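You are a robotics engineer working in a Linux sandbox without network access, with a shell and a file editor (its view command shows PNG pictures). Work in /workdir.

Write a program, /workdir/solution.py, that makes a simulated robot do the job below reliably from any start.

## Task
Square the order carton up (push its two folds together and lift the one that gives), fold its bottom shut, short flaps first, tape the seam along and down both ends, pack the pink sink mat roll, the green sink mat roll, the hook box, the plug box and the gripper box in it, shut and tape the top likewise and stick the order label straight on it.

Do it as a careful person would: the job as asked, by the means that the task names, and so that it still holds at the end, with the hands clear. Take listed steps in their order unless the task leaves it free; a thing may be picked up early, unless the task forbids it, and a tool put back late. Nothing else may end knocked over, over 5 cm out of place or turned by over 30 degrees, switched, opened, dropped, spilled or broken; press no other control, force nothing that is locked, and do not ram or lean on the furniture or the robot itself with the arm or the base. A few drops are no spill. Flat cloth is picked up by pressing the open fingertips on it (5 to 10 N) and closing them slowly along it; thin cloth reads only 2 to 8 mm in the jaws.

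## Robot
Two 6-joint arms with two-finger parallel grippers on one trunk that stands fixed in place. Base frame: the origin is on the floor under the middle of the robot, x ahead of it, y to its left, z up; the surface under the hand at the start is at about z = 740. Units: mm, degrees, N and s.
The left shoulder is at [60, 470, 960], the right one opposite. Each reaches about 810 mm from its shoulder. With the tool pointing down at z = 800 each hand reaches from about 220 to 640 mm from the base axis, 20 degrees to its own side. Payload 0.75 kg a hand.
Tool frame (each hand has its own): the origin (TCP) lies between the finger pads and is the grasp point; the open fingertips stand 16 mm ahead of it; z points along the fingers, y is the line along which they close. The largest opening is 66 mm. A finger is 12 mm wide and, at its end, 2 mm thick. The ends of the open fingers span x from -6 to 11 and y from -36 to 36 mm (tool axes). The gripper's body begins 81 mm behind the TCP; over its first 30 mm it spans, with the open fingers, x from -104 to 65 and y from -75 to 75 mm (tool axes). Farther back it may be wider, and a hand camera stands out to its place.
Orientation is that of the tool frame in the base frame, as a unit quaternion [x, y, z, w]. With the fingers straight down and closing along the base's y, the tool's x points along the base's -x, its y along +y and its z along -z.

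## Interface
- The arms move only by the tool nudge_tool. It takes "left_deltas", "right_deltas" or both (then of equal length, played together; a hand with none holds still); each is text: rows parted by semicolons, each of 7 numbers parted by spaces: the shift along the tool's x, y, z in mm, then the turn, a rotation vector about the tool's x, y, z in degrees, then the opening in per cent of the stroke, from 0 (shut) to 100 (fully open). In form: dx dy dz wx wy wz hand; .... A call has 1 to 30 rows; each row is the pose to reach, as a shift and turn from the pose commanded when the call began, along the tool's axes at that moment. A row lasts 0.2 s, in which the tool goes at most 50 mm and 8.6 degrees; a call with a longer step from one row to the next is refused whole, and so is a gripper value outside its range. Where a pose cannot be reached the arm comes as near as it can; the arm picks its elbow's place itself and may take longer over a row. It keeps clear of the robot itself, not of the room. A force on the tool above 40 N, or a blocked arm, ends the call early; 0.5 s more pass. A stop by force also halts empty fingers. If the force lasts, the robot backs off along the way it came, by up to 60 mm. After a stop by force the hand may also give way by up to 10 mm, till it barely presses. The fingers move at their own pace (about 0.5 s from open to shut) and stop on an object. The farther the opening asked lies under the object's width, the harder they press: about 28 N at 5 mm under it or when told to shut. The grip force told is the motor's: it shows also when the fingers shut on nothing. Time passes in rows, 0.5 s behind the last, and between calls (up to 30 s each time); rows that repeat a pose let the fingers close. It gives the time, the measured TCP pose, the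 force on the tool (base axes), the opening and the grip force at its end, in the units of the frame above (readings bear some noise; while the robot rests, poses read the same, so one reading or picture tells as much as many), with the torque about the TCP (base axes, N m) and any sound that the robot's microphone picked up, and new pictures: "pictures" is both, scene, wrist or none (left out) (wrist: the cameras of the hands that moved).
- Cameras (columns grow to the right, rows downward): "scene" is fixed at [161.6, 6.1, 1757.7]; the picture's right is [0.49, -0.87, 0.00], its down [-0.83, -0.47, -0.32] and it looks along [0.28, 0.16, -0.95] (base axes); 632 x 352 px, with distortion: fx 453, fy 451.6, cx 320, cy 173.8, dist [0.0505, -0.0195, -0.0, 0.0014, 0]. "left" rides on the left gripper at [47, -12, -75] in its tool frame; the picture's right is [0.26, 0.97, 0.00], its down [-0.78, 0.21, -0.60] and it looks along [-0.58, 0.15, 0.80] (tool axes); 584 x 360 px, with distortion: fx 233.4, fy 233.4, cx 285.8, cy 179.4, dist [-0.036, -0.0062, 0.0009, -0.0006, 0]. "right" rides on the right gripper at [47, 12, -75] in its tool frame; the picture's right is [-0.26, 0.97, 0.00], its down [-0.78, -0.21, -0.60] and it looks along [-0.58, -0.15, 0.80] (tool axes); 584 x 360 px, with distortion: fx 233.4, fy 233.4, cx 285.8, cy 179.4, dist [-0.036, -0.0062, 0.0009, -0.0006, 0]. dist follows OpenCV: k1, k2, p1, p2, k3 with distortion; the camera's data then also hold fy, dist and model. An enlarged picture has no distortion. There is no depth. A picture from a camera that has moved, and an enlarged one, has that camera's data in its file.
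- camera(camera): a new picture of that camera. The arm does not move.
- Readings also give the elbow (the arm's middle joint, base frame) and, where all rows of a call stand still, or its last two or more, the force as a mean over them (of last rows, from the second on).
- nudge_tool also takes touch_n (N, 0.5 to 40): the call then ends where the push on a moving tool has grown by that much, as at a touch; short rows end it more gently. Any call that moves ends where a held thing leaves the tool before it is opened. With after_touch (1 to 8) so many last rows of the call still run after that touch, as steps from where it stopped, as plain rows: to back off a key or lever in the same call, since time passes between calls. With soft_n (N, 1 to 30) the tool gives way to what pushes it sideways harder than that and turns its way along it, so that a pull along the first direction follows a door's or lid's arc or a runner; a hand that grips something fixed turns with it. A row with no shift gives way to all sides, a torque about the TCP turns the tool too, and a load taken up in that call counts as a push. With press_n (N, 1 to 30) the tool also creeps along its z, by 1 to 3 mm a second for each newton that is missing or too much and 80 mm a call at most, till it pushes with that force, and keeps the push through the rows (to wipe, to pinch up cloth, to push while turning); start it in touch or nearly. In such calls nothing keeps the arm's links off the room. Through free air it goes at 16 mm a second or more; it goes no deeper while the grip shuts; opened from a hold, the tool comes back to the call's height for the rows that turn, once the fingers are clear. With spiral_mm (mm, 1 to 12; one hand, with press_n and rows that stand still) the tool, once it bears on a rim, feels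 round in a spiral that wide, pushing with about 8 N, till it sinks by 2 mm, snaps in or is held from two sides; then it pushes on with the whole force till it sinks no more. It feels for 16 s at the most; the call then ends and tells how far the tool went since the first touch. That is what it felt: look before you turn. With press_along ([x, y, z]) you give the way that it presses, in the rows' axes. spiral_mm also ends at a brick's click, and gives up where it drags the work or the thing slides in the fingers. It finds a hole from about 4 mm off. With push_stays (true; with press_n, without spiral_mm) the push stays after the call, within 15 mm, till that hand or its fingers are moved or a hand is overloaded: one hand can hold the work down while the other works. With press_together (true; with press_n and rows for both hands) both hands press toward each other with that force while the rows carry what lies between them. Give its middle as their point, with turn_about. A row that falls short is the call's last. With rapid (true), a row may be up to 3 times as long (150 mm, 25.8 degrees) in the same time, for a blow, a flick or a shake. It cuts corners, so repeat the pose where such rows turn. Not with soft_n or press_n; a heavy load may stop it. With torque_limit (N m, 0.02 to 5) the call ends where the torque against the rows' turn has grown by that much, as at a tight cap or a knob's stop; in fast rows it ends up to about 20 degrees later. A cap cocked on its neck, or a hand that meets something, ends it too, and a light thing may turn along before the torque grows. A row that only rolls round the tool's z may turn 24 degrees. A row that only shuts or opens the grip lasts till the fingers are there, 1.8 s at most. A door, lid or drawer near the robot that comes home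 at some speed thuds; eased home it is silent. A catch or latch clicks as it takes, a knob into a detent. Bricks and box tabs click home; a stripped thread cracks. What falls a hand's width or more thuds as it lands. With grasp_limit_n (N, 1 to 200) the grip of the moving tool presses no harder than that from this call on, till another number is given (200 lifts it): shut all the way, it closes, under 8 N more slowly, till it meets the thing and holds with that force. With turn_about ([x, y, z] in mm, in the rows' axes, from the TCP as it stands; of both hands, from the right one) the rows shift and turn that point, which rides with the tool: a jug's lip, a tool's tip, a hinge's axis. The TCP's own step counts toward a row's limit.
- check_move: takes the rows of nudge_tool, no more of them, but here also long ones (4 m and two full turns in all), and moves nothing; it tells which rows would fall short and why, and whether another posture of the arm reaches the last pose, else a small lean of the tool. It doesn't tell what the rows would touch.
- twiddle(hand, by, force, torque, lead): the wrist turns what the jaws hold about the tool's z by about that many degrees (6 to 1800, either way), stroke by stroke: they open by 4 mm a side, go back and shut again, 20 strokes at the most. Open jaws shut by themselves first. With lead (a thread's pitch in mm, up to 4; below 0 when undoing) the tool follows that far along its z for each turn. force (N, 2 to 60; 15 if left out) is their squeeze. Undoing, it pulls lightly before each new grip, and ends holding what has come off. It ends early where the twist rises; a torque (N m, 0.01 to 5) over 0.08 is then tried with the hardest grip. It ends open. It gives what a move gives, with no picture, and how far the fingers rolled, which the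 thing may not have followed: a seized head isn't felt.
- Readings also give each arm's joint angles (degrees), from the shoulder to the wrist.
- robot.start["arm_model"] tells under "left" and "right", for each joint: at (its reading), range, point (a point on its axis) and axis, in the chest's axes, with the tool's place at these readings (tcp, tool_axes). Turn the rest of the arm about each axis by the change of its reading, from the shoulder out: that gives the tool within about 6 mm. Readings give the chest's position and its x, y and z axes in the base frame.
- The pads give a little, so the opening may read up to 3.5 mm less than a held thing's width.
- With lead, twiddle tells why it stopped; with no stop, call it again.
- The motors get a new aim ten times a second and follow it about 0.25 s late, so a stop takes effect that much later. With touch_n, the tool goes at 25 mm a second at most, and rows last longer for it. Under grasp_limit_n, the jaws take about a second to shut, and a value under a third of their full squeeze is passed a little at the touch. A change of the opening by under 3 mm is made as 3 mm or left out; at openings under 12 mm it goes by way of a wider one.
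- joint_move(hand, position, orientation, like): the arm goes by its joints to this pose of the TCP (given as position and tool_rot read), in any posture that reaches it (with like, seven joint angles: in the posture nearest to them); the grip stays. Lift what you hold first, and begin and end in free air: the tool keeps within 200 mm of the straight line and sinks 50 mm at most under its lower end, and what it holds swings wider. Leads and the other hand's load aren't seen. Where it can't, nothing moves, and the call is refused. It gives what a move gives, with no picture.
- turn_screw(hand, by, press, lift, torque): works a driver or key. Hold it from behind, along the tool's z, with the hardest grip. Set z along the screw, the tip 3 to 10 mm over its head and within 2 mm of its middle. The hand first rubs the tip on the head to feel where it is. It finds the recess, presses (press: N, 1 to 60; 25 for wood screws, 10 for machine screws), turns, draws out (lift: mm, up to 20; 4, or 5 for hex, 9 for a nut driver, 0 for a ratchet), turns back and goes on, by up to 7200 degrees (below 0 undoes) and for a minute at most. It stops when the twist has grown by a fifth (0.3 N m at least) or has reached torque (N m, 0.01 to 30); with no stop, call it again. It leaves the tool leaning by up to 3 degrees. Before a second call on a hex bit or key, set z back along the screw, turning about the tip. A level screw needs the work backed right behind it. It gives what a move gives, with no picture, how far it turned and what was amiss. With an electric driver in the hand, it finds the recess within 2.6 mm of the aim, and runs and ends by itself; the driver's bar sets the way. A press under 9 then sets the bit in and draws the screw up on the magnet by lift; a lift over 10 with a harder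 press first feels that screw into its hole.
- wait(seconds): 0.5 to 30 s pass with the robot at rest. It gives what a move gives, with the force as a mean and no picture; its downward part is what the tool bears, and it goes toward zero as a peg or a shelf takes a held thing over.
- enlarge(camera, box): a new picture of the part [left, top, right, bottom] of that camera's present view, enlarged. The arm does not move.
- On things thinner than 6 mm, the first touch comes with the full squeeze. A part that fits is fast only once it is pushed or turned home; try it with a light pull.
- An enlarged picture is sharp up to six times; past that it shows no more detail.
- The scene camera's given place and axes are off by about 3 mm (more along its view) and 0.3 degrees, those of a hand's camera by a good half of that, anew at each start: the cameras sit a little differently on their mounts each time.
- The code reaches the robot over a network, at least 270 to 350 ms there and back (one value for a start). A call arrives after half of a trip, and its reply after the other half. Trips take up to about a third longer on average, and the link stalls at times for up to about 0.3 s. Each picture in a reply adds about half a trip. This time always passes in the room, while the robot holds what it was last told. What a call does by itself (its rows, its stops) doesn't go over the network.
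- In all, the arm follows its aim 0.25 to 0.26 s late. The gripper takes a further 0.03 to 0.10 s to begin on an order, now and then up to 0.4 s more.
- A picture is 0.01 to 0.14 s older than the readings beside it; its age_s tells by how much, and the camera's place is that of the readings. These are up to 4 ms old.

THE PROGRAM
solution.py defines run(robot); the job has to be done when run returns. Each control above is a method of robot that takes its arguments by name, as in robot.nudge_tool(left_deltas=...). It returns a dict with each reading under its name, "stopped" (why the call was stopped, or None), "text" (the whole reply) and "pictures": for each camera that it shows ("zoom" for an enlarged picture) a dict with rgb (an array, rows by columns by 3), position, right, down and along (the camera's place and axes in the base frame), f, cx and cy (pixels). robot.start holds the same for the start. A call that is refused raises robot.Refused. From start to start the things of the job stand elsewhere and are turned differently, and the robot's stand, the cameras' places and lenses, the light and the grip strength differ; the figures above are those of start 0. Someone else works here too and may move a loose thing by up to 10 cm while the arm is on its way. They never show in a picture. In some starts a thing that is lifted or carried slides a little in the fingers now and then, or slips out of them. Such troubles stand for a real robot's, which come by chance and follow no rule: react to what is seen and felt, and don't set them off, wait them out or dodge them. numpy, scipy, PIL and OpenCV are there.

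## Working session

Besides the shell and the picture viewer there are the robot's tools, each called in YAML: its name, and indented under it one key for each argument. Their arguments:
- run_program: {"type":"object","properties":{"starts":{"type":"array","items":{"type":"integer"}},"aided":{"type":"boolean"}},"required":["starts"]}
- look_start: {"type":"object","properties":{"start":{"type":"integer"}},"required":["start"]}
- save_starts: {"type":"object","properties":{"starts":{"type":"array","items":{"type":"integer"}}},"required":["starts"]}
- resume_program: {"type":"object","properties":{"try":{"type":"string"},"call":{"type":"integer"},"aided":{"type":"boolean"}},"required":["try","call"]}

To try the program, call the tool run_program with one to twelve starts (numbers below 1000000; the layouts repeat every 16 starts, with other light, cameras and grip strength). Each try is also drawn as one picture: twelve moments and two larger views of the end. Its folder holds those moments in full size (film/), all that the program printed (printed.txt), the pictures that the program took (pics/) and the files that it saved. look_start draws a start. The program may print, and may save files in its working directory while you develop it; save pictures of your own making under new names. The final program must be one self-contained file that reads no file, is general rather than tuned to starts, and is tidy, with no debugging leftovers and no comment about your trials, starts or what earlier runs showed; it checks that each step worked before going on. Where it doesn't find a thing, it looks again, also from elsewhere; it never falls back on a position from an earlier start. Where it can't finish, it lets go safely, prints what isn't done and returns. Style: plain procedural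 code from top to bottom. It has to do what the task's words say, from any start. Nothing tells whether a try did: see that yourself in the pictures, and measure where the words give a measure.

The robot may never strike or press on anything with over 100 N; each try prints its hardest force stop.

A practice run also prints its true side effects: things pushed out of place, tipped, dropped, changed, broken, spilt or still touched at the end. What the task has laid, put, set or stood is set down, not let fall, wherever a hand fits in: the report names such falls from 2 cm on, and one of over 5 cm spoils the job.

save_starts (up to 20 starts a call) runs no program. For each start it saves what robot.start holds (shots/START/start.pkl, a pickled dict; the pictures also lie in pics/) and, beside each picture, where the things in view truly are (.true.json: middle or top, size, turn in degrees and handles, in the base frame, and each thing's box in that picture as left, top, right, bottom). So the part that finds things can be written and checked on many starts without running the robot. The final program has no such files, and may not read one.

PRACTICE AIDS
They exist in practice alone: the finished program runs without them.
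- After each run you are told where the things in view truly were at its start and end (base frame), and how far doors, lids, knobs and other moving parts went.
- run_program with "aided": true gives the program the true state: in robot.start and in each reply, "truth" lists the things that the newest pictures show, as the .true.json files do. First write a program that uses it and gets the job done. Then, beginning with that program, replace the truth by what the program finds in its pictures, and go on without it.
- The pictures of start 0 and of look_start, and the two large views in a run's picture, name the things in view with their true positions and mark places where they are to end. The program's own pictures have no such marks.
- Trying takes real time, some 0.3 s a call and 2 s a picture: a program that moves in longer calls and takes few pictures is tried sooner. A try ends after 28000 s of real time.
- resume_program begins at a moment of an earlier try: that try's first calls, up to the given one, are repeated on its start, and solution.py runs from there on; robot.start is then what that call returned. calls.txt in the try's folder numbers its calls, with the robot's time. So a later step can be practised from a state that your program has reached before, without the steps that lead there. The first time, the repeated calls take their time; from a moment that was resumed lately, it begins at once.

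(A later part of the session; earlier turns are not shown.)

```bash
cd /workdir && cat dev/core.py
```

```text
import contextlib
import re

import cv2
import numpy as np
from scipy.spatial.transform import Rotation

X, Y, Z = np.eye(3)
HANDS = ('left', 'right')
SIDE = {'left': 1, 'right': -1}
S = {}  # the robot, its latest reply, what each hand was told and what is known of the carton


class Trouble(Exception):
    """A step did not work."""


def require(condition, trouble):
    if not condition:
        raise Trouble(trouble)


# ---------------------------------------------------------------- geometry

def A(*v):
    return np.array(v[0] if len(v) == 1 else v, float)


def norm(v):
    return float(np.linalg.norm(v))


def unit(v):
    return A(v) / norm(v)


def sin(deg):
    return np.sin(np.radians(deg))


def cos(deg):
    return np.cos(np.radians(deg))


def spin(vector):
    return Rotation.from_rotvec(np.radians(vector)).as_matrix()


def turn(axis, deg):
    return spin(unit(axis) * deg)


def rotvec(R):
    return np.degrees(Rotation.from_matrix(R).as_rotvec())


def frame(z, x):
    """Tool axes with the fingers along z and the camera side towards x."""
    z = unit(z)
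    x = unit(A(x) - (A(x) @ z) * z)
    return np.column_stack([x, np.cross(z, x), z])


def between(a, b, t):
    return a[0] + (b[0] - a[0]) * t, a[1] @ spin(rotvec(a[1].T @ b[1]) * t)


def apart(a, b):
    """Shift and turn from pose b to pose a, in base axes."""
    return np.r_[a[0] - b[0], rotvec(a[1] @ b[1].T)]


def shifted(p, d):
    return p[0] + d[:3], spin(d[3:]) @ p[1]


def wrap(deg, period=360):
    return (deg + period / 2) % period - period / 2


def limited(v, most):
    return v * min(1, most / max(norm(v), 1e-9))


# ---------------------------------------------------------------- the arms

# Degrees of sag per metre of lever (elbow, wrist, TCP) and of friction, for each joint.
SAG = A([[0, 0, 0], [3.0, -1.0, 1.0], [0, 3.7, 0.2], [0, 0, 1.5], [0, 0, 2.0], [0, 0, 0]])
SAG_AT_REST = A(0, -0.7, 0.6, 0, 0, 0)
FRICTION = A(0.27, 0.58, 0.52, 0.28, 0.19, 0.37)
YIELD = A(1.1, 0.24, 0.33, 0.75, 1.5, 5.0)  # degrees per N m
MOST_LEAD = 57  # an arm that trails its command by much more counts as blocked
UPPER_ARM, FOREARM, WRIST = 305.9, 300.0, 199.7


def reach(hand, p, R):
    """How far the wrist stands from the shoulder."""
    return norm(p - WRIST * R[:, 2] - S['shoulder'][hand])


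def arm(hand, p, R):
    """Joint angles, joint axes and points on these axes for a tool pose."""
    shoulder, wrist = S['shoulder'][hand], p - WRIST * R[:, 2]
    v = wrist - shoulder
    d = min(norm(v), UPPER_ARM + FOREARM - 1)
    waist = np.arctan2(v[1], v[0])
    out, side = A(np.cos(waist), np.sin(waist), 0), A(-np.sin(waist), np.cos(waist), 0)
    upper = np.arctan2(v @ out, v[2]) - np.arccos((UPPER_ARM ** 2 + d * d - FOREARM ** 2) / (2 * UPPER_ARM * d))
    elbow = shoulder + UPPER_ARM * (np.sin(upper) * out + np.cos(upper) * Z)
    fore = unit(wrist - elbow)
    F = np.column_stack([np.cross(side, fore), side, fore])
    M = F.T @ R
    roll, pitch = np.arctan2(M[1, 2], M[0, 2]), np.arccos(np.clip(M[2, 2], -1, 1))
    q = np.degrees([waist, upper, np.arctan2(fore @ out, fore[2]) - upper, roll, pitch, np.arctan2(M[2, 1], -M[2, 0])])
    axes = A(Z, side, side, fore, F @ A(-np.sin(roll), np.cos(roll), 0), R[:, 2])
    return q, axes, A(shoulder, shoulder, elbow, wrist, wrist, wrist)


def tool_at(hand, q):
    upper = turn(Z, q[0]) @ turn(Y, q[1])
    fore = upper @ turn(Y, q[2])
    R = fore @ turn(Z, q[3]) @ turn(Y, q[4]) @ turn(Z, q[5])
    return S['shoulder'][hand] + UPPER_ARM * upper[:, 2] + FOREARM * fore[:, 2] + WRIST * R[:, 2], R


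def sway(hand, p, R):
    """The tool's shift and turn for one degree of each joint."""
    _, axes, points = arm(hand, p, R)
    return np.vstack([np.radians(np.cross(axes, p - points)).T, axes.T])


def lead(hand, p, R, heading):
    """How far the command has to lie off a pose to make up for sag, friction, joint errors and loads."""
    _, axes, points = arm(hand, p, R)
    levers = A([[np.cross(m - o, Z) @ a for m in (points[2], points[3], p)] for a, o in zip(axes, points)])
    dq = (SAG * levers).sum(1) / 1000 + SAG_AT_REST + FRICTION * heading - S['errors'][hand][:6]
    for push, point in S['loads'][hand].values():
        dq -= YIELD * (np.cross(p + R @ point - points, push) * axes).sum(1) / 1000
    return sway(hand, p, R) @ dq


def reading(hand):
    return A(S['reply'][hand + '_position']), Rotation.from_quat(S['reply'][hand + '_tool_rot']).as_matrix()


def pose(hand):
    """Where the tool truly is."""
    read = reading(hand)
    return shifted(read, sway(hand, *read) @ S['errors'][hand][:6])


def width(hand):
    return S['reply'][hand + '_gripper_width']


def at(hand, *opening):
    return (*S['aim'][hand], *opening)


def miss(hand):
    return pose(hand)[0] - S['aim'][hand][0]


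def begin(robot):
    S.update({'robot': robot, 'reply': robot.start, 'heard': [], 'upright': False, 'gun drift': np.zeros(3)})
    S['shoulder'] = {h: A(robot.start['chest position']) + A(robot.start['arm_model'][h]['point'][1]) for h in HANDS}
    S['errors'] = {'scene': np.zeros(6), 'left': np.zeros(12), 'right': np.zeros(12)}
    S['lens'] = robot.start['pictures']['scene']
    S['aim'] = {h: pose(h) for h in HANDS}
    S['told'] = {h: reading(h) for h in HANDS}
    S['opening'] = {h: 100 for h in HANDS}
    S['loads'] = {h: {} for h in HANDS}
    for key in ('heading', 'trim', 'push'):
        S[key] = {h: np.zeros(6) for h in HANDS}


def reachable(hand, p, R, near):
    """Joint angles for the pose, on from the ones given, that keep clear of the joints' stops."""
    q = near + wrap(arm(hand, p, R)[0] - near)
    return np.clip(q, (-170, -100, 12, -166, 0, -170), (170, 68.5, 174, 166, 123, 170))


def strain(hand, p, R):
    """A measure of how awkward a pose is for the arm."""
    q = arm(hand, p, R)[0]
    over = A(q[1] - 64, abs(q[3]) - 70, 25 - q[4], abs(q[5]) - 155, reach(hand, p, R) - 580)
    return np.maximum(over, 0).sum() + abs(q[5]) / 40


def shortfall(hand, p, R):
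    """How far the arm stays short of a pose."""
    return norm(apart(tool_at(hand, reachable(hand, p, R, np.zeros(6))), (p, R)))


def curve(hand, a, b):
    """The way from pose a to pose b; the wrist rolls the long way round where its stop is in the way."""
    rolls = np.unwrap([arm(hand, *between(a, b, t))[0][5] for t in np.linspace(0, 1, 9)], period=360)
    extra = wrap(rolls[-1]) - rolls[-1]
    return lambda t: (between(a, b, t)[0], between(a, b, t)[1] @ turn(Z, extra * t))


def path_rows(ways, step, deg):
    """Cut the hands' ways into rows; all hands pass their waypoints together."""
    rows = {h: [] for h in ways}
    last, opening = {h: S['aim'][h] for h in ways}, dict(S['opening'])
    for k in range(max(map(len, ways.values()))):
        goal = {h: way[min(k, len(way) - 1)] for h, way in ways.items()}
        curves = {h: curve(h, last[h], goal[h]) for h in ways}
        gaps = [10 * apart(c(0.1), c(0)) for c in curves.values()]
        count = int(max(1, *[np.ceil(max(norm(g[:3]) / step, norm(g[3:]) / deg) - 1e-6) for g in gaps]))
        for h in ways:
            opening[h] = goal[h][2] if len(goal[h]) > 2 else opening[h]
            rows[h] += [(*curves[h]((i + 1) / count), opening[h]) for i in range(count)]
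        last = goal
    return rows


def send(rows, options, restore=True):
    """Send commanded poses, 30 rows a call. Tells why the arms stopped, if they did.

    A stop leaves both arms where they are, so an arm that was only holding on is given its command again.
    """
    fine = {h: [] for h in rows}
    last = {h: S['told'][h] for h in rows}
    for k in range(len(next(iter(rows.values())))):
        gaps = [apart(rows[h][k], last[h]) for h in rows]
        count = int(max(1, *[np.ceil(max(norm(g[:3]) / 48, norm(g[3:]) / 8.4)) for g in gaps]))
        for h in rows:
            fine[h] += [(*between(last[h], rows[h][k], (i + 1) / count), rows[h][k][2]) for i in range(count)]
            last[h] = rows[h][k]
    for first in range(0, len(next(iter(fine.values()))), 30):
        call = dict(options)
        for h in rows:
            p0, R0 = S['told'][h]
            part = fine[h][first:first + 30]
            call[h + '_deltas'] = ';'.join(' '.join('%.3f' % v for v in (*(R0.T @ (p - p0)), *rotvec(R0.T @ R), g))
                                           for p, R, g in part)
            S['told'][h], S['opening'][h] = part[-1][:2], part[-1][2]
        S['reply'] = S['robot'].nudge_tool(**call)
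        S['heard'] += re.findall(r'\b(rip|snap|thud)\b', S['reply']['text'])
        stopped = S['reply']['stopped']
        if stopped:
            holding_on = {h: [(*S['told'][h], S['opening'][h])] for h in HANDS if h not in rows}
            S['told'] = {h: reading(h) for h in HANDS}
            if holding_on and restore:
                send(holding_on, {}, restore=False)
            return stopped
        if 'out of reach' in S['reply']['text']:
            S['told'].update({h: shifted(pose(h), lead(h, *pose(h), S['heading'][h])) for h in rows})
            return 'out of reach'
    return None


def move(step=30, deg=7, hold=0, give=None, fix=0, free=None, options={}, **ways):
    """Take the hands through their waypoints (position, axes[, opening]).

    In free air (give=None) the error left at the end trims the following commands, and is
    corrected up to `fix` times. In touch, at most `give` mm of it are added as a push.
    """
    rows, told = path_rows(ways, step, deg), {h: [] for h in ways}
    for h in ways:
        if give is None:
            S['push'][h] = np.zeros(6)
        before, joints = arm(h, *pose(h))[0], arm(h, *S['told'][h])[0]
        for p, R, g in rows[h]:
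            if reach(h, p, R) > 594:
                print('REACH', h, round(reach(h, p, R)))
            q = arm(h, p, R)[0]
            S['heading'][h] = np.clip(S['heading'][h] + wrap(q - before) / 0.15, -1, 1)
            before = q
            ahead = lead(h, p, R, S['heading'][h]) + S['trim'][h] + S['push'][h]
            joints = reachable(h, *shifted((p, R), ahead * min(1, MOST_LEAD / norm(ahead[:3]))), joints)
            told[h].append((*tool_at(h, joints), g))
        told[h] += told[h][-1:] * hold
        S['aim'][h] = rows[h][-1][:2]
    stopped = send(told, options)
    for h in ways:
        error = apart(S['aim'][h], pose(h))
        if stopped:
            print('STOP', stopped)
            S['aim'][h], S['push'][h], S['trim'][h] = pose(h), np.zeros(6), np.zeros(6)
        elif give is None:
            if norm(error[:3]) > 15:
                print('MISS', h, np.round(error), np.round(force(h)), S['reply']['text'][:200])
            S['trim'][h] = S['trim'][h] + np.r_[limited(error[:3], 8), limited(error[3:], 2)]
        else:
            if free is not None:
                error[:3] -= (error[:3] @ free) * free
            push = S['push'][h] + error
            S['push'][h] = np.r_[limited(push[:3], give), limited(push[3:], give / 8)]
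    off = [h for h in ways if norm(miss(h)) > 2]
    if fix and off and not stopped:
        return move(give=give, fix=fix - 1, free=free, **{h: [at(h)] for h in off})
    return not stopped


def go(hand, *way, **how):
    return move(**{hand: way}, **how)


def swing(hand, goal):
    """Waypoints to a pose along which all joints turn evenly, but the tool does not dip."""
    a, b = arm(hand, *S['aim'][hand])[0], arm(hand, *goal[:2])[0]
    count = int(norm(b - a) // 7) + 2
    way = [(*tool_at(hand, q), *goal[2:]) for q in np.linspace(a, b, count)]
    return [up(w, max(0, z - w[0][2])) for w, z in zip(way, np.linspace(way[0][0][2], way[-1][0][2], count))][1:]


def grip(hand, opening, **options):
    send({hand: [(*S['told'][hand], opening)] * 2}, options)


def bear(hand, push=(0, 0, 0), point=(0, 0, 0)):
    """Have the following moves stand up to this force on the tool."""
    S['loads'][hand]['touch'] = A(push), A(point)


def wait(seconds):
    S['reply'] = S['robot'].wait(seconds=seconds)


def up(w, dz):
    return (w[0] + dz * Z, *w[1:])


def back(w, d):
    return (w[0] - d * w[1][:, 2], *w[1:])


def tip(point, R, *opening):
    """The pose that has the middle between the fingertips at this point."""
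    return (A(point) - 16 * R[:, 2], R, *opening)
```

```bash
cd /workdir && cat dev/tape.py
```

```text
# ---------------------------------------------------------------- taping

# The gun's axes: from the handle to the roller, from the roller to the blade, and up as it lies.
HELD = turn(Y, -10) @ np.diag([-1.0, 1, -1])
GUN_GRIP, GUN_MASS = A(-195, 33, -11), A(-120, 45, 0)
ROLLER = -HELD @ GUN_GRIP


def gun_in_hand(seat):
    """The gun's roller and axes in the tool frame; `seat` is how far it has slid, swivelled and pried the jaws."""
    turned = turn(Z, seat[4]) @ turn(Y, seat[3])
    return seat[:3] + turned @ ROLLER, turned @ HELD


def gun_pose(roller, axes, *opening):
    R = axes @ (turn(Y, S['seat'][3]) @ HELD).T
    return (A(roller) - R @ gun_in_hand(S['seat'])[0], R, *opening)


def roller():
    p, R = pose('right')
    return p + R @ gun_in_hand(S['seat'])[0]


def gun_parts(centre, axes):
    """The rounded handle as two blocks, and the tape on its roll, on its way to the roller and on the roller."""
    return ([solid(centre + axes @ GUN_HANDLE, axes, 126, *size) for size in ((22, 24), (16, 30))]
            + drum(centre + axes @ (GUN_HUB * A(1, 1, 0)), axes, 108, 48)
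            + [solid(centre + axes @ A(-34, 39, 0), axes @ turn(Z, -62), 100, 1, 48)] + drum(centre, axes, 25, 48))


def gun_solids(seat, p, R):
    offset, held = gun_in_hand(seat)
    return gun_parts(p + R @ offset, R @ held)


def gun_tint(rgb):
    return tinted(29, 11, 0.58)(rgb) | THINGS['tape gun'][0](rgb)


def holds_gun():
    return 17 < width('right') < 50


def see_grasp():
    """Measure with the hand's own camera how the gun sits in the fingers; it shifts there a little at every push."""
    require(holds_gun(), 'the tape gun slipped from the fingers')
    p, R = pose('right')
    cams = [{**view('right'), 'hiding': []}]
    fits = [fit(lambda x: (gun_solids(x, p, R)[:2], cams), S['grasp'] + A(0, 0, out, swivel, 0), (12, 2, 15, 10, 6),
                tinted(3, 13, 0.3, bright=0.06), spans=(40, 25, 15, 8, 4)[first:], spacing=2)
            for out, swivel, first in ((0, 0, 3), (0, 0, 0), (30, 0, 0), (0, -20, 0), (0, 20, 0))]
    grasp, found = max(fits, key=lambda f: share(f[1]) - norm(f[0] - S['grasp']) / 300)
    S['grasp known'] = share(found) > 0.45 and width('right') < 30
    if S['grasp known']:
        S['grasp'] = grasp
    S['seat'] = S['grasp'] + S['gun offset']
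    T('note', 'grasp', f1(grasp), i0(found[0]), GUN(cams))


def follow_carton(cams):
    """Take up the shut carton's new place, if these pictures clearly show it elsewhere."""
    known, rest = S['carton'][:3], S['carton'][3:]
    fits = [fit(lambda x: (standing(*x, *rest), cams), known + A(dx, 0, 0), (12, 8, 3), CARDBOARD,
                spans=(40, 25, 15, 8, 4), spacing=8) for dx in (0, -40)]
    seen, found = max(fits, key=lambda f: share(f[1]))
    if share(found) > 0.5 and norm(seen - known) > 7:
        T('note', 'carton slid', f1(seen - known), i0(found))
        S['carton'], S['panels'] = np.r_[seen, rest], standing(*seen, *rest)


def see_gun():
    """Measure the grasp and, with the other cameras, how far the gun is off it and whether the carton has slid."""
    see_grasp()
    p, R = pose('right')
    shots = view('scene', (roller() + p) / 2, 150), view('left')
    if norm(roller() - on_seam(100, 0, 0)) < 100:
        follow_carton([{**cam, 'hiding': cam['hiding'] + gun_solids(S['seat'], p, R)} for cam in shots])
    cams = [{**cam, 'hiding': cam['hiding'] + S['panels']} for cam in shots]
    offset, found = fit(lambda x: (gun_solids(S['grasp'] + x, p, R), cams), S['gun offset'], (3, 2, 3, 1, 2),
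                        gun_tint, spans=(25, 15, 8, 4), spacing=5)
    T('note', 'offset', f1(offset), i0(found), GUN(cams))
    if share(found) > 0.25:
        S['gun offset'] = np.clip(offset, *np.outer((-1, 1), (10, 8, 10, 3, 4)))
    S['seat'] = S['grasp'] + S['gun offset']


def gun_rolled(place, angle, *opening):
    """The gun rolled up from its place by this angle, with its nose on the table."""
    roller = A(*place[:2], 0) - turn(Z, place[2]) @ GUN_HUB - angle / 2 * X
    roller[2] = TABLE + 12 * sin(angle) + 29 * cos(angle)
    yaw = np.interp(angle, (10, 82), (wrap(place[2] - 60) + 60, -20))
    held = gun_pose(roller, turn(Z, yaw) @ turn(A(cos(25), sin(25), 0), angle), *opening)
    return up(held, max(0, TABLE + 17 - held[0][2]))


def gun_upright(lean, e=X):
    t = np.cross(Z, e)
    return turn(t, -lean) @ np.column_stack([-Z, e, -t])


GUN_AWAY = A(480, -260, 920), gun_upright(10)
GUN_ROLL = (8, 20, 35, 50, 66, 82)


def roll_gun(place, angles):
    """Roll the gun up or down about its nose, since it would swivel in the fingers if carried flat.

    If it has swivelled far, the table turns it back: to follow it, the wrist would have to flip over.
    """
    for angle in angles:
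        S['seat'][3] = min(S['seat'][3], 14 + angle / 3)
        weight = -4.5 * Z * min(1, 0.6 + angle / 150) * (angle > 0)
        S['loads']['right']['gun'] = weight, HELD @ (GUN_MASS - GUN_GRIP) * min(1, angle / 62)
        if holds_gun():
            go('right', gun_rolled(place, angle), step=10, deg=4, give=0)
            T('gun roll', angle, hands='right')


def release_gun():
    S['loads']['right'].clear()
    grip('right', 90)
    go('right', up(at('right'), 130), step=15, give=0)


# The ways in which the gun can rest, by its roll about its length: how far its nose points up, how high its handle
# lies, how far to the handle's left the edge is over which it is tipped towards lying flat, and by what angle.
GUN_RESTS = {0: (0, 29, 0, 0), 90: (6, 20, 29, -40), -90: (20, 36, -29, 40), 180: (0, 28, -81, 80)}


def see_rest():
    """How the gun rests, and the place (x, y, yaw) of its handle's middle, from all views together."""
    def model(place, rest):
        pitch, high = GUN_RESTS[rest][:2]
        axes = turn(Z, place[2]) @ turn(Y, -pitch) @ turn(X, rest)
        centre = A(*place[:2], TABLE + high) - axes @ GUN_HANDLE
        parts, plate = gun_parts(centre, axes), solid(centre + axes @ A(-85, 35, -27.5), axes, 170, 70, 3)
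        return parts[:8], [{**cam, 'hiding': cam['hiding'] + S['panels'] + parts[8:] + [plate]} for cam in cams]

    park('right')
    cams, guesses = list(views('right')), []
    if sum(search('tape gun', cam) is not None for cam in cams) > 1:
        T('note', 'rests', 'flat', LIES())
        return 0, None
    for guess in (guess for cam in cams for guess in candidates('gun handle', cam)[:2]):
        if all(norm(guess - other) > 15 for other in guesses):
            guesses.append(guess)
    fits = [(rest, *fit(lambda x: model(x, rest), guess + A(0, 0, more), (15, 15, 15), gun_tint,
                        spans=(30, 15, 8, 4, 3), spacing=8))
            for guess in guesses for more in (0, 180) for rest in GUN_RESTS]
    T('note', 'rests', [(r, i0(x), round(float(share(f)), 2), int(f[:, 0].sum())) for r, x, f in sorted(fits, key=lambda f: -share(f[2]))[:1]], LIES())
    return max((f for f in fits if share(f[2]) > 0.5), key=lambda f: f[2][:, 0].sum(), default=(0, None))[:2]


def tip_gun(rest, place):
    """Take the handle from above and tip the gun over an edge; draw it home first if it points that way round."""
    def held(place, angle, flip):
        axes = turn(Z, place[2])
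        pivot, rolled = A(*place[:2], TABLE) + edge * axes[:, 1], axes @ turn(X, angle)
        return pivot + rolled @ A(-10, -edge, high + 5), rolled @ frame(A(sin(5), 0, -cos(5)), flip * X)

    _, high, edge, angle = GUN_RESTS[rest]
    home = S['gun home']
    beside = turn(Z, home[2]) @ (GUN_HANDLE - GUN_HUB - (20 + 0.8 * edge) * Y)
    goal = A(*(home + beside)[:2], home[2]) if abs(wrap(home[2] - place[2])) < 60 else place
    ways = [[held(place, 0, flip)] + [held(goal, a, flip) for a in np.linspace(0, angle, 5)] for flip in (-1, 1)]
    way = min(ways, key=lambda way: max(strain('right', *w) for w in way))
    require(max(shortfall('right', *w) for w in way) < 15, 'the tape gun has fallen out of reach')
    go('right', *swing('right', up((*way[0], 100), 90)), step=40, fix=1)
    go('right', up(way[0], 30), step=15, fix=1)
    go('right', way[0], step=10, give=0)
    grip('right', 0)
    T('handle', hands='right')
    if holds_gun():
        go('right', *way[1:], step=8, deg=3, give=0)
    grip('right', 90)
    go('right', back(at('right'), 60), up(back(at('right'), 60), 90), step=12, give=0)


def lay_gun_flat():
    """Turn the gun back onto its side plate if it has come down on an edge or on its hub."""
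    for _ in range(4):
        rest, place = see_rest()
        if rest == 0:
            return
        tip_gun(rest, place)
    park('right')


def grasp_gun():
    """Close the fingers on the handle of the lying gun; gives the gun's place."""
    S['grasp'], S['gun offset'], S['seat'] = np.zeros((3, 5))
    for _ in range(3):
        place = hover('tape gun', 'right', lambda place, rise: up(gun_rolled(place, 0, 90), rise + 10))
        go('right', gun_rolled(place, 0), step=10, fix=1)
        grip('right', 0)
        T('gun')
        if holds_gun():
            return place
        release_gun()
        park('right')
    raise Trouble('the tape gun was missed')


def sits_well():
    along, _, out, swivel, _ = S['grasp']
    return S['grasp known'] and along > -32 and abs(out) < 13 and abs(swivel - 6) < 13


def take_gun():
    """Lift the gun, anew if it slips or does not sit well, and bring it above the far wall."""
    for last in (False, False, False, True):
        place = grasp_gun()
        if S['gun drift'] is not None:
            S['gun home'], S['gun drift'] = place + S['gun drift'], None
        roll_gun(place, GUN_ROLL)
        if holds_gun():
            go('right', up(gun_rolled(place, GUN_ROLL[-1]), 70), gun_pose(*GUN_AWAY), step=20, deg=5)
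        T('gun up')
        if not holds_gun():
            leave_gun()
            continue
        see_gun()
        if sits_well() or last:
            break
        put_gun_back()
    S['shift'] = np.zeros(3)
    see_grasp()
    go('right', gun_at(152, -160, 30, 16), gun_at(152, 0, 30, 16), step=20, fix=1)
    see_gun()


def put_gun_back():
    """Lay the gun down where it was taken from, and slide it there if it has ended elsewhere."""
    home = S['gun home']
    go('right', gun_pose(*GUN_AWAY), up(gun_rolled(home, GUN_ROLL[-1]), 70), step=20, deg=5)
    if holds_gun():
        see_grasp()
        go('right', up(gun_rolled(home, GUN_ROLL[-1]), 20), step=20, deg=5, fix=1)
        roll_gun(home, (*GUN_ROLL[::-1], 0))
    T('gun down')
    for last in (False, False, True):
        release_gun()
        place = recognise('tape gun', view('right'), home)
        if place is None:
            lay_gun_flat()
            place = find('tape gun', 'right')
        S['gun drift'] = A(*(home - place)[:2], wrap(home[2] - place[2]))
        T('note', 'drift', f1(S['gun drift']))
        if norm(S['gun drift'] * A(1, 1, 1.5)) < 20 or last:
            break
        grasp_gun()
        go('right', gun_rolled(home, 0), step=8, deg=3, give=10, fix=1)
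    park('right')


def leave_gun():
    """Put the gun back from wherever it is held; if it has slipped out, see that it lies flat."""
    if 'gun' not in S['loads']['right']:
        return
    bear('right')
    if holds_gun():
        go('right', up(at('right'), max(0, hinge_height() + 40 - roller()[2])), step=10, give=0)
        put_gun_back()
    else:
        release_gun()
        lay_gun_flat()


def on_seam(x, y, z):
    """A point given from the middle of the shut carton's upper side."""
    C, e, t = place()
    return C + x * e + y * t + (z + 6) * Z


def gun_at(x, y, z, lean):
    """The pose with the roller at this point. At the wall the gun is set a little askew, against its swivelling."""
    for skew in range(5 if z < 0 else 0, -13, -1):
        p, R = gun_pose(on_seam(x, y, z), gun_upright(lean, turn(Z, skew) @ place()[1]))
        if arm('right', p, R)[0][1] < 63 and reach('right', p, R) < 565:
            break
    return p, R


def roll(x, y, z, lean, press=(0, 0, 0), step=6):
    """Take the roller to a point, pressing so that this force comes back; what it is off by shifts the next aim."""
    require(holds_gun(), 'the tape gun slipped from the fingers')
    bear('right', press, ROLLER)
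    p, R = gun_at(x, y, z, lean)
    go('right', (p + S['shift'], R), step=step, deg=4, give=0)
    error = on_seam(x, y, z) - roller()
    S['shift'] = limited(S['shift'] + error, 20)
    if norm(press):
        facing = unit(press)
        S['shift'] += (np.clip(-error[2], -8, 8) * facing[2] - S['shift'] @ facing) * facing
    T('roll', x, z, round(norm(press)), i0(-error @ turn(Z, S['carton'][2])), i0(S['shift']), TWIST(), *RL(), hands='right')
    return norm(error)


def rips():
    """How often tape was heard to come off the roll since last asked."""
    count = S['heard'].count('rip')
    S['heard'].clear()
    return count


def face_wall(y, z):
    """Bring the roller before the far wall at this height; take the gun anew if it no longer sits well."""
    for last in (False, True):
        if roller()[2] > on_seam(0, 0, 0)[2]:
            go('right', gun_at(154, 0, 0, 12), step=12)
        roll(147, y, z, 7, step=10)
        see_gun()
        if sits_well() or last:
            break
        go('right', gun_at(154, 0, 0, 12), gun_at(152, 0, 30, 16), gun_at(152, -160, 30, 16), step=15)
        put_gun_back()
        take_gun()


def tape_wall():
    """Push the roller against the far wall at three heights, deeper and deeper till tape is heard to come off.

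    On the upright carton the lowest push stays above the end of the bottom's strip.
    """
    for z in (-44 if S['upright'] else -50, -28, -11):
        for depth, y in ((15, -3), (20, -7), (23, 2), (26, -3)):
            face_wall(y, z)
            for x in (145, 141):
                roll(x, y, z, 7)
            rips()
            roll(136 - depth, y, z, 7, 3.5 * place()[1], step=30)
            roll(145, y, z, 7, step=10)
            see_grasp()
            if rips():
                break


def tape_seam(stops):
    """Roll along the seam from stop to stop; go over a stretch again where no tape came off."""
    for start, x in zip(stops, stops[1:]):
        for y in (0, 0, 7, -7):
            rips()
            if roll(x, y, 14, 2, press=6.5 * Z, step=8) < 22 and rips():
                break
            roll(x, y, 28, 2)
            roll(start, y, 26, 2)
            see_gun()
            roll(start, y, 22, 2)
            roll(start, y, 14, 2, press=6.5 * Z)
        else:
            raise Trouble('the tape does not take on the seam')


def press_down(flat, newtons):
    """Hold the carton down with the left hand's fingertips."""
    go('left', up(flat, 30), step=15, fix=1)
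    go('left', up(flat, 4), step=10, give=0)
    bear('left', newtons * Z, 16 * Z)
    go('left', flat, step=10, give=0)


def rock_off():
    """Rock the left hand's fingertips along the seam before lifting them, as their edge may bite into the board."""
    p, R = at('left')
    rocked = min((tip(p + 16 * R[:, 2], turn(place()[2], angle) @ R) for angle in (25, -25)),
                 key=lambda w: strain('left', *w) + strain('left', *up(w, 100)))
    bear('left')
    go('left', rocked, deg=5, give=0)
    go('left', up(rocked, 60), step=15, give=0)


def tape_half():
    """Roll the tape up the far wall and along the seam past its middle, and tear it off."""
    _, e, _ = place()
    tape_wall()
    for x, z in ((143, 12), (128, 23)):
        roll(x, 0, z, 5)
    see_gun()
    for x, z in ((114, 23), (102, 21)):
        roll(x, 0, z, 2)
    roll(101, 0, 14, 2, press=7 * Z)
    tape_seam((101, 72))
    bear('left')
    go('left', up(at('left'), 5), step=5, give=0)
    go('left', shifted(at('left'), A(-10, 10, 30, 0, 0, 0)), step=15)
    press_down(tip(on_seam(10, 64, 0), turn(e, -45) @ frame(-Z, -e), 0), 10)
    T('hold')
    tape_seam((72, 38, 5, -28))
    for x, y, z in ((-32, 0, 45), (-45, -15, 130)):
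        roll(x, y, z, 8, step=10)
    rock_off()
    park('left')


def tape_shows(cam, spots):
    """At each (x, z) on the seam: how much redder it is there than to either side; glare counts too."""
    across = np.r_[-44:-31, -15:16, 32:45]
    colours = sample(cam['rgb'], project(cam, [[on_seam(x, y, z) for y in across] for x, z in spots]))
    board = np.median(np.hstack([colours[:, :13], colours[:, -13:]]), 1)
    more = (np.median(colours[:, 13:-13], 1) - board) / board[:, :1]
    return np.maximum(more[:, 0] - more[:, 1], more.min(1) / 2)


def taped(depth):
    """Whether tape shows on the seam's near half, and whether on its far half and this far down the far wall."""
    look([90] * 4)
    cam = view('scene', on_seam(0, 0, 0), 150)
    near, far = (tape_shows(cam, [(end * x, 0) for x in range(10, 111, 20)]) for end in (-1, 1))
    stand = on_seam(207, -76, 33), turn(Z, S['carton'][2]) @ frame(A(0.46, 0.53, -0.71), A(0.87, -0.4, 0.27)), 100
    go('right', *swing('right', up(stand, 70)), stand, step=40, hold=1)
    cam = view('right')
    go('right', up(stand, 70))
    park('right')
    error, _ = fit(lambda x: (S['panels'], [moved(cam, x, cam['position'])]), np.zeros(6), (3, 3, 3, 1, 1, 1),
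                   CARDBOARD, spans=(20, 10, 5, 3), spacing=6)
    cam = moved(cam, error, cam['position'])
    WALL(cam, on_seam(LENGTH / 2 + BOARD, 0, 0), place()[2])
    wall = tape_shows(cam, [(LENGTH / 2 + BOARD, z) for z in np.arange(-depth, -10, 0.7)])
    wall = np.convolve(wall, np.ones(3) / 3, 'valid')
    T('note', 'tape', i0(100 * near), i0(100 * far), i0(100 * wall[::6]), round(wall.min() / np.median(wall), 2))
    return near.min() > 0.04, far.min() > 0.04 and wall.min() > max(0.04, 0.6 * np.median(wall))


def turn_carton(goal):
    """Turn the shut carton to this yaw, stroke by stroke, with two opposite corners between the open fingers."""
    def home(yaw):
        return A(*spot()[:2], hinge_height() + 6) + (0 if S['upright'] else 24 * abs(sin(yaw))) * X - 10 * X

    def stroke(corner):
        """How far the left hand can take this corner round."""
        bearing = wrap(yaw + np.degrees(np.arctan2(corner[1] * WIDTH, corner[0] * LENGTH)))
        return round(np.clip(goal - yaw, 28 - bearing, 145 - bearing)) * (28 <= bearing <= 160), bearing

    def cage(more, off=0, high=0):
        M, centre, out = turn(Z, yaw + more), home(yaw + more) + (start - home(yaw)) * (1 - more / by), {}
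        for h, side in SIDE.items():
            outward, way = side * M @ unit(corner), unit(A(0.25, -0.35 * side, -0.9))
            point = centre + side * M @ (corner * A(LENGTH / 2 + BOARD, WIDTH / 2 + BOARD, 0)) + (off - 13) * outward
            out[h] = tip(point + 33 * way + high * Z, frame(way, outward), 100)
        return out

    def carry(*cages, **how):
        move(**{h: [c[h] for c in cages] for h in HANDS}, **how)

    slack = 3
    for tolerance in (4, 4, 4, 4, 6, 8, 10):
        start, yaw = on_seam(0, 0, 0), S['carton'][2]
        if abs(goal - yaw) < tolerance:
            S['carton'][2] = wrap(yaw, 180)
            return place()
        corner = max(A([1, 1, 0], [-1, 1, 0], [-1, -1, 0], [1, -1, 0]), key=lambda c: (abs(stroke(c)[0]), stroke(c)[1]))
        by = stroke(corner)[0]
        move(step=45, **{h: swing(h, w) for h, w in cage(0, 41, 72).items()})
        carry(cage(0, 41), step=20, fix=1)
        carry(cage(0), step=8, give=0)
        T('caged', pic=True)
        angles = np.linspace(0, by + slack * np.sign(by), abs(by) // 8 + 2)[1:]
        carry(*map(cage, angles), cage(by), step=10, deg=4, give=0)
        T('spun', pic=True)
        carry(cage(by, 41), cage(by, 41, 72), step=15, give=0)
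        park(*HANDS)
        S['carton'][:3] = *(home(yaw + by) + 10 * X)[:2], yaw + by
        look([90] * 4)
        slack = np.clip(slack + 0.7 * (yaw + by - S['carton'][2]) * np.sign(by), 0, 14)
    raise Trouble('the carton does not turn')


def tape():
    """Tape the seam and both ends in two overlapping strips; the left hand is holding the flaps down."""
    for depth in (52, 52, 52, 52, 34, 34, 34, 34):
        try:
            take_gun()
            tape_half()
        except Trouble:
            leave_gun()
            park('right')
            continue
        put_gun_back()
        near, far = taped(depth)
        if near and far:
            turn_carton(0)
            return
        _, e, _ = turn_carton(165 if far else -15)
        flat = tip(on_seam(15, 0, 0), frame(sin(30) * e - cos(30) * Z, -e), 100)
        go('left', *swing('left', up(flat, 60)), step=45)
        press_down(flat, 15)
    raise Trouble('the tape does not cover the seam and both ends')
```

```bash
cd /workdir && cat dev/carton.py dev/final.py dev/open_up.py; cat mkres.py
```

```text
# ---------------------------------------------------------------- the carton

TABLE = 740
LENGTH, WIDTH, FLAP, BOARD = 240, 170, 86, 3.6
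LONG_HINGE, SHORT_HINGE = 50.5, 46.5  # from the middle of the walls
FLAT = 2  # the angle between the walls of the flat carton


def carton_solids(centre, axes, shear, ahead, behind):
    """The carton's panels. The axes run along the long walls, across them and through the tube.

    ahead and behind give the flaps' angles at the tube's two ends (0: in line with the wall,
    90: shut), in the order: short walls at -e and +e, long walls at +t and -t.
    """
    e, t, a = axes.T
    s = cos(shear) * e + sin(shear) * t
    out = []
    for k, (middle, along, length, hinge) in enumerate((
            (-LENGTH / 2 * e, -s, WIDTH, SHORT_HINGE), (LENGTH / 2 * e, s, WIDTH, SHORT_HINGE),
            (WIDTH / 2 * s, -e, LENGTH, LONG_HINGE), (-WIDTH / 2 * s, e, LENGTH, LONG_HINGE))):
        outward = np.cross(along, a)
        middle = centre + middle + BOARD / 2 * outward
        out.append(solid(middle, frame(a, along), length + 1, BOARD, 2 * hinge))
        for end, angle in ((a, ahead[k]), (-a, behind[k])):
            d = cos(angle) * end - sin(angle) * outward
            out.append(solid(middle + hinge * end + FLAP / 2 * d, frame(d, along), length - 6, BOARD, FLAP))
    return out


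def lying(x, y, yaw, shear):
    """The carton on a long wall, its bottom flaps towards the robot."""
    centre = A(x, y, TABLE + BOARD + WIDTH / 2 * sin(shear))
    return carton_solids(centre, turn(Z, yaw) @ frame(-X, -Y), shear, [0] * 4, [0] * 4)


def standing(x, y, yaw, shear, *flaps):
    """The carton with an open end up: on its other end's flaps or, once that is shut, on that."""
    lower = 90 if S['upright'] else 0
    return carton_solids(A(x, y, hinge_height() - SHORT_HINGE), turn(Z, yaw), shear, flaps, [lower] * 4)


def hinge_height():
    return TABLE + (BOARD / 2 if S['upright'] else FLAP) + LONG_HINGE + SHORT_HINGE


def measure(model, guess, spread):
    """Fit a model of the carton to the scene camera's picture; failing that, search wider and with all cameras."""
    def attempt(dx, dy, turned):
        start = guess + np.r_[dx, dy, turned, np.zeros(len(guess) - 3)]
        x, found = fit(lambda x: (model(*x), cams), start, spread, CARDBOARD, spans=(40, 30, 20, 10, 5, 3))
        LOOK(model, start, spread, cams, x, found)
        return share(found) - norm(x[:2] - guess[:2]) / 1500, x

    cams = [view('scene', A(*guess[:2], 830), 250)]
    score, x = attempt(0, 0, 0)
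    if score < 0.5:
        cams = [view('scene', A(*guess[:2], 830), 320)] + [view(h) for h in HANDS]
        around = [(60 * dx, 70 * dy, 0) for dx in (-1, 0, 1) for dy in (-1, 0, 1)] + [(0, 0, -25), (0, 0, 25)]
        score, x = max([(score, x)] + [attempt(*offset) for offset in around], key=lambda result: result[0])
    require(score > 0.3, 'the carton is not as expected')
    S['carton'], S['panels'] = x, model(*x)
    return x


def place():
    """The middle between the standing carton's short hinges, and the directions of its long and short walls."""
    x, y, yaw, shear = S['carton'][:4]
    return A(x, y, hinge_height()), turn(Z, yaw) @ X, turn(Z, yaw + shear) @ X


def look(flaps):
    """Measure the standing carton, and check that its flaps stand at about these angles."""
    seen = measure(standing, np.r_[S['carton'][:4], flaps], (15, 15, 5, 0.3 if S['upright'] else 6) + (10,) * 4)
    require(abs(seen[4:] - flaps).max() < 28, 'the flaps do not stand as they should')
    return place()


def spot():
    """Where the carton stands to be shut: x, y and yaw."""
    return A(410, -10, -2) if S['upright'] else A(398, -10, 0)


# ---------------------------------------------------------------- the job

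def seal():
    """Shut the upper end, short flaps first, and tape it."""
    spread()
    shut_short()
    hold_short()
    shut_long()
    tape()


def let_go():
    """Put the tape gun back if it is held, open the fingers and lift both hands clear."""
    S['loads']['left'].clear()
    withdraw('left')
    leave_gun()
    S['loads']['right'].clear()
    withdraw('right')


def run(robot):
    begin(robot)
    steps = [('find the carton', calibrate), ('square the carton up', square_up), ('stand it bottom up', stand_up),
             ('shut and tape the bottom', seal), ('turn the carton over', turn_over), ('pack the goods', pack),
             ('shut and tape the top', seal), ('stick the label on', stick_label)]
    for k, (name, step) in enumerate(steps):
        try:
            step()
        except (Trouble, robot.Refused) as trouble:
            print(f'Stopped, as {trouble}. Not done: ' + '; '.join(left for left, _ in steps[k:]) + '.')
            with contextlib.suppress(Trouble, robot.Refused):
                let_go()
            return
        print(f'Done: {name}.')


# ---------------------------------------------------------------- opening the carton

def flap(hinge, inward, along, shift, tilt, camera=1):
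    """A place on a flap's hinge. There the wrist tilts along the hinge, with its camera ahead (1) or behind (-1)."""
    return {'hinge': hinge + shift * along, 'inward': inward, 'along': along, 'tilt': tilt, 'camera': camera}


def flap_way(f, angle):
    return sin(angle) * f['inward'] + cos(angle) * Z


def flap_axes(f, angle, tilted=1):
    tilt, way = tilted * f['tilt'], flap_way(f, angle)
    return frame(-cos(tilt) * way - sin(tilt) * f['along'], f['camera'] * (cos(tilt) * f['along'] - sin(tilt) * way))


def pinching(f, angle, opening=0, r=62, lean=None):
    """The fingers on both sides of the flap."""
    return f['hinge'] + r * flap_way(f, angle), flap_axes(f, angle if lean is None else lean), opening


def pushing(f, angle, lean, opening, r, tilted=1, off=2):
    """The outer fingertip on the flap's outside."""
    point = f['hinge'] + r * flap_way(f, angle) + off * flap_way(f, angle - 90)
    return tip(point + 0.33 * opening * flap_way(f, lean + 90), flap_axes(f, lean, tilted), opening)


def lay_out():
    """Slide the flat carton to where both folds are free for the fingers."""
    cam, sides = view('scene'), {1: [300], -1: [-240]}
    for name in list(THINGS)[:5]:
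        for place in candidates(name, cam)[:1]:
            solids = shape(name, *place)
            for x, y, _ in placed(solids, *edge_points(solids, 10)[:2]):
                if abs(x - 445) < 140:
                    sides[np.sign(place[1])].append(y)
    goal = A(445, (min(sides[1]) + max(sides[-1])) / 2, 0)
    T('lay out', f1(goal), i0([min(sides[1]), max(sides[-1])]))

    def fingers(place, z):
        return {h: [tip(A(*place[:2], z) + turn(Z, place[2]) @ (side * 125 * Y), turn(X, -10 * side) @ DOWN, 0)]
                for h, side in SIDE.items()}

    for _ in range(3):
        place = measure(lying, S['carton'], (30, 30, 8, 0.1))[:3]
        if (abs(place - goal) < (15, 8, 3)).all():
            return
        move(step=45, **{h: swing(h, w[0]) for h, w in fingers(place, TABLE + 120).items()})
        move(**fingers(place, TABLE + 30))
        for h in HANDS:
            bear(h, 5 * Z)
        move(step=8, give=0, **fingers(place, TABLE + 10))
        for way in (goal, goal):
            move(step=8, give=12, free=Z, **fingers(way, TABLE + 10))
            T('slide')
        for h in HANDS:
            bear(h)
        move(**{h: [(pose(h)[0] + 40 * Z, at(h)[1])] for h in HANDS}, give=0)
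        S['carton'][:3] = goal
        park(*HANDS)


def corner(hand):
    """The edge of the fingertips on the camera's side."""
    p, R = pose(hand)
    return p + R @ A(9, 0, 16)


def at_fold(hand, y, z, lean):
    """The open fingers along a fold of the lying carton, their inner edge at y from its first middle."""
    M = turn(Z, S['carton'][2])
    R = M @ turn(X, -SIDE[hand] * lean) @ frame(-Z, -SIDE[hand] * Y)
    return tip(A(*S['carton'][:2], TABLE + z) + y * M[:, 1] - 9 * R[:, 0], R, 100)


def squeeze(angle, newtons, rise, give=0, shift=0):
    """Hold the two folds where they are when the walls meet at this angle; gives their distance."""
    fold = (LENGTH + WIDTH) / 2 - shift
    high = np.interp(angle, (50, 95), (0, 28))
    left = at_fold('left', fold + BOARD * sin(angle) - high / np.tan(np.radians(max(angle, 90))), 4 + high,
                   np.interp(angle, (45, 95), (12, 36)))
    right = at_fold('right', fold - LENGTH - WIDTH * cos(angle) - 2 * sin(angle),
                    rise + WIDTH * (sin(angle) - sin(FLAT)), np.interp(angle, (40, 100, 125), (20, 5, 15)))
    way = unit(left[0] - right[0])
    bear('left', newtons * way + 2 * Z * (angle < 50))
    bear('right', -newtons * way)
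    move(step=6, hold=1, give=give, left=[left], right=[right])
    return norm(corner('left') - corner('right'))


def start_fold(rise):
    """Push the flat carton's folds together and lift the right one; tells whether the walls part."""
    def both(out, z, lean):
        return {h: [at_fold(h, SIDE[h] * ((LENGTH + WIDTH) / 2 + out[k]), z, lean[k])] for k, h in enumerate(HANDS)}

    move(step=45, **{h: swing(h, w[0]) for h, w in both((-20, -20), 130, (-10, -10)).items()})
    move(**both((-20, -20), 24, (-15, -15)), fix=1)
    move(step=6, **both((24, 36), 24, (-15, -15)))
    move(step=10, **both((7, 7), 24, (12, 20)), fix=1)
    for h in HANDS:
        bear(h, 3 * Z)
    move(step=8, hold=1, give=0, **both((7, 7), 2, (12, 20)))
    floor = {h: corner(h)[2] - TABLE for h in HANDS}
    T('floor', f1(list(floor.values())), pic=True)
    if max(floor.values()) < 9:
        bear('right')
        go('right', at_fold('right', -(LENGTH + WIDTH) / 2 - 3, floor['right'] + rise, 20), step=5, fix=2)
        for newtons in (5, 12):
            span = squeeze(FLAT, newtons, floor['right'] + rise)
            T('touch', round(span, 1), round(corner('right')[2] - TABLE - floor['right'], 1))
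        for angle, newtons in ((9, 13), (10, 15), (22, 15)):
            closer = span - squeeze(angle, newtons, floor['right'] + rise)
            T('lift', angle, round(closer, 1))
            if closer > 20:
                break
        if 4 < closer < 20:
            return True
        squeeze(FLAT, 6, floor['right'] + rise + 3)
    for h in HANDS:
        bear(h)
    move(give=0, **{h: [(pose(h)[0] + A(0, 8 * SIDE[h], 4), at(h)[1]), (pose(h)[0] + 60 * Z, at(h)[1])] for h in HANDS})
    park(*HANDS)
    return False


def square_up():
    """Open the carton and bend it past square, so that it stays open."""
    for rise in (3.5, 5, 2, 4, 3):
        lay_out()
        if start_fold(rise):
            break
    else:
        raise Trouble('the carton did not open')
    ck('p')
    for angle in (32, 44, 56, 68, 80, 90, 100):
        shift = min(WIDTH * (1 - cos(angle)), S['carton'][1] + 93)
        span = squeeze(angle, np.interp(angle, (30, 60), (13, 8)), 6, give=10, shift=shift)
        if span < 280:
            break
        T('open', angle, round(span), round(np.sqrt(LENGTH ** 2 + WIDTH ** 2 + 2 * LENGTH * WIDTH * cos(angle))), pic=angle in (56, 80, 100))
    fold = (LENGTH + WIDTH) / 2 - shift

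    def on_wall(angle, off=0):
        return at_fold('right', fold - LENGTH - WIDTH * cos(angle) - 3 - off, WIDTH * sin(angle),
                       np.interp(angle, (100, 125), (5, 15)))

    bear('left')
    bear('right', A(0, -3, 9))
    move(step=8, give=0, left=[at_fold('left', fold + 30, 32, 36), at_fold('left', fold + 85, 75, 36)],
         right=[on_wall(106), on_wall(112)])
    T('alone', pic=True)
    go('left', at_fold('left', fold + 175, 150, 36))
    for angle in (120, 128, 135):
        go('right', on_wall(angle), step=8, give=8)
        T('bend', angle, pic=angle == 135)
    bear('right')
    go('right', *[on_wall(angle, 3) for angle in range(128, 70, -8)], step=6, give=0)
    T('eased', pic=True)
    go('right', up(on_wall(80, 30), 70))
    park(*HANDS)
    x, y, yaw, _ = S['carton']
    shear = measure(lying, A(*(A(x, y, 0) + turn(Z, yaw) @ Y * (fold - LENGTH / 2))[:2], yaw, 90), (15, 30, 5, 20))[3]
    require(abs(shear - 90) < 25, 'the carton does not stay open')


def holds_board(hand):
    return 0.8 < width(hand) < 9


def stand_up():
    """Take the open carton by a bottom flap, tip it bottom up and turn its seam towards the robot."""
    def held(centre, M, opening=0):
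        hinge = -WIDTH / 2 * A(cos(shear), sin(shear), 0) + A(0, -BOARD / 2, LONG_HINGE)
        p, R, _ = pinching(flap(hinge, Y, -X, 30, 35), 0)
        return centre + M @ p, M @ R, opening

    def tipped(t, clear):
        M = turn(Z, yaw * (1 - t)) @ turn(Y, 90 * t - 90) @ turn(Z, 90)
        centre = A(x, y, 0) + (spot() - A(x, y, 0)) * min(1, 2 * t)
        high = clear + abs(M[2]) @ A(0, WIDTH / 2 * sin(shear) + BOARD, FLAP + LONG_HINGE)
        return held(centre + (TABLE + high) * Z, M)

    def turned(t, clear):
        M = turn(Z, 90 - 90 * t) @ turn(X, clear / 4)
        return held(spot() + (TABLE + clear + FLAP + LONG_HINGE) * Z, M)

    for _ in range(4):
        x, y, yaw, shear = measure(lying, S['carton'], (25, 30, 6, 20))
        first = (*tipped(0, 0)[:2], 85)
        before = up(back(first, 75), 12)
        go('right', *swing('right', up(before, 140)), step=45)
        go('right', before, fix=1)
        go('right', first, step=12, fix=1)
        grip('right', 0)
        T('flap', pic=True)
        if holds_board('right'):
            go('right', *[tipped(t, 14) for t in np.linspace(0, 1, 7)], step=15, deg=5, give=0)
            T('tipped', pic=True)
        if holds_board('right'):
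            break
        withdraw('right')
    else:
        raise Trouble('the carton could not be lifted by its flap')
    go('right', *[turned(t, 22) for t in np.linspace(0, 1, 7)], step=15, deg=4, give=0)
    T('turned', pic=True)
    go('right', turned(1, 1), step=6, hold=1, give=0)
    grip('right', 100)
    go('right', back(at('right'), 70), step=15, give=0)
    park('right')
    S['carton'] = A(*spot()[:2], 0, shear)
    look([0] * 4)
# usage: python3 mkres.py RUN test.py  -> solution.py = tidy program + restored state + test(robot)
import sys,json,subprocess
run,test=sys.argv[1:3]
subprocess.run('python3 mk.py /tmp/tidy.py >/dev/null',shell=True,cwd='/workdir')
exec(open('/tmp/re_.py').read())
restate(run)
lens=json.load(open(f'/workdir/runs/{run}/pics/000_scene.json'))
shape_=cv2.imread(f'/workdir/runs/{run}/pics/000_scene.png').shape
s=open('/tmp/tidy.py').read()+'''

def run(robot):
    np.set_printoptions(precision=1, suppress=True, linewidth=200)
    S.update({'robot': robot, 'heard': [], 'upright': False, 'gun drift': np.zeros(3), 'panels': []})
    S['reply'] = robot.start if 'left_position' in robot.start else robot.wait(seconds=0.5)
    S['shoulder'] = {'left': A(60, 470, 960), 'right': A(60, -470, 960)}
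    S['errors'] = {k: A(v) for k, v in %r.items()}
    S['gains'] = {k: A(v) for k, v in %r.items()}
    S['lens'] = {**with_arrays(%r), 'rgb': np.zeros(%r)}
    for key in ('heading', 'trim', 'push'):
        S[key] = {h: np.zeros(6) for h in HANDS}
    S['loads'] = {'left': {}, 'right': {}}
    S['opening'] = {h: 100 if width(h) > 60 else 0 for h in HANDS}
    S['aim'] = {h: pose(h) for h in HANDS}
    test(robot)


def retell():
    S['told'] = {h: shifted(at(h), lead(h, *at(h), S['heading'][h])) for h in HANDS}


'''%({k:v.round(3).tolist() for k,v in S['errors'].items()},{k:np.round(v,3).tolist() for k,v in S['gains'].items()},lens,shape_)+open(test).read()
open('/workdir/solution.py','w').write(s)
```

```bash
cd /workdir && ls runs | tail -8; ls runs/114_start139/pics | tail -20; cat runs/114_start139/printed.txt | cut -c1-220
```

```text
111_start135
111_start136
111_start137
111_start138
111_start139
112_start112
113_start112
114_start139
194_zoom.json
194_zoom.png
195_right.json
195_right.png
197_zoom.json
197_zoom.png
199_zoom.json
199_zoom.png
201_zoom.json
201_zoom.png
203_zoom.json
203_zoom.png
204_zoom.json
204_zoom.png
205_zoom.json
205_zoom.png
206_left.json
206_left.png
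208_right.json
208_right.png
1 ['right'] L [ 0.2 -0.1  0.1] [-4.7, 5.3, 0.2] R [-2.6 -1.3  2. ] [-0.1, 0.3, 1.9] 65.7 None
2 ['right'] L [ 0.3 -0.1  0.1] [-3.6, 3.7, 2.2] R [ 1.  -0.5  1.8] [-0.4, -3.8, 0.5] 65.7 None
3 ['right'] L [ 1.7  1.2 -0. ] [-3.9, 4.4, 1.7] R [ 1.9 -2.2 -0.9] [0.1, -6.0, 1.1] 2.5 None
4 ['right'] L [ 2.9  0.6 -0. ] [0.0, 0.7, 3.2] R [ 2.1 -1.5  0.9] [-1.1, -6.6, 0.3] 2.5 None
5 ['right'] L [ 3.4  1.1 -0.2] [0.2, 1.1, 3.1] R [ 2.  -1.5  1.5] [-1.3, -7.8, 1.2] 2.3 None
6 ['right'] L [ 3.3  1.1 -0.3] [0.1, -0.1, 1.9] R [ 4.2 -0.7  2.7] [0.1, -8.3, 3.3] 2.5 None
7 ['left'] L [ 0.8  0.  -9.8] [6.1, -7.5, 1.7] R [-2.2  4.1  2.6] [-0.5, -6.8, 1.3] 2.5 None
8 ['left'] L [2.6 0.8 1.4] [4.0, -2.9, 0.2] R [-2.2  4.4  2.6] [0.1, -5.1, 1.9] 2.5 None
9 ['left'] L [-0.8  0.5  1.4] [-3.8, 3.2, 1.3] R [-2.2  4.5  2.6] [0.4, -3.8, 2.1] 2.5 None
10 ['left'] L [ 3.8  4.9 -3.6] [-3.8, 7.4, -3.2] R [-2.2  3.9  2.2] [-0.3, -5.3, 0.3] 2.6 None
11 ['left'] L [3.4 2.9 1. ] [-2.7, 8.3, -1.7] R [-2.1  3.4  1.5] [-0.5, -5.0, 0.8] 2.6 None
12 ['left'] L [ 2.1 -0.4  3.7] [-2.8, 9.1, 0.0] R [-2.2  2.9  0.9] [-0.7, -5.8, -0.9] 2.5 None
13 ['left', 'right'] L [-0.1 -2.6  8.2] [-2.3, 7.3, 2.4] R [-2.7  2.1  0.8] [-0.6, -7.3, 4.1] 2.5 None
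14 ['right'] L [-0.3 -2.7  7.8] [-1.0, 6.6, 1.8] R [-3.1  2.3  0.6] [-0.7, -6.6, 2.4] 16.9 None
15 ['right'] L [-7.8 -8.2  7.6] [-1.1, 4.2, 3.4] R [-6.2  2.  -8. ] [-0.1, 6.9, -1.6] 16.5 None
16 ['right'] L [-15.8 -17.2  12. ] [-1.1, -1.7, 6.4] R [ 0.3  0.2 -1.8] [0.2, 4.2, -1.5] 16.5 None
17 ['left'] L [-15.9 -14.4  11.4] [-4.6, 4.9, 9.8] R [ 0.6 -0.5 -1.6] [0.0, 4.5, -0.6] 16.5 None
18 ['left'] L [-7.2 -9.7 11.1] [-3.8, -3.3, 19.4] R [ 0.6 -0.6 -1.6] [1.0, 3.4, -1.0] 16.5 None
19 ['left'] L [-0.1 -4.8 12.2] [-3.2, -5.4, 26.8] R [ 0.7 -0.8 -1.5] [0.0, 3.6, 0.1] 16.5 None
the carton is not as expected
[400.6 -19.7  -1.4  90.1  90.7  99.9 -51.1 -57.2]
```

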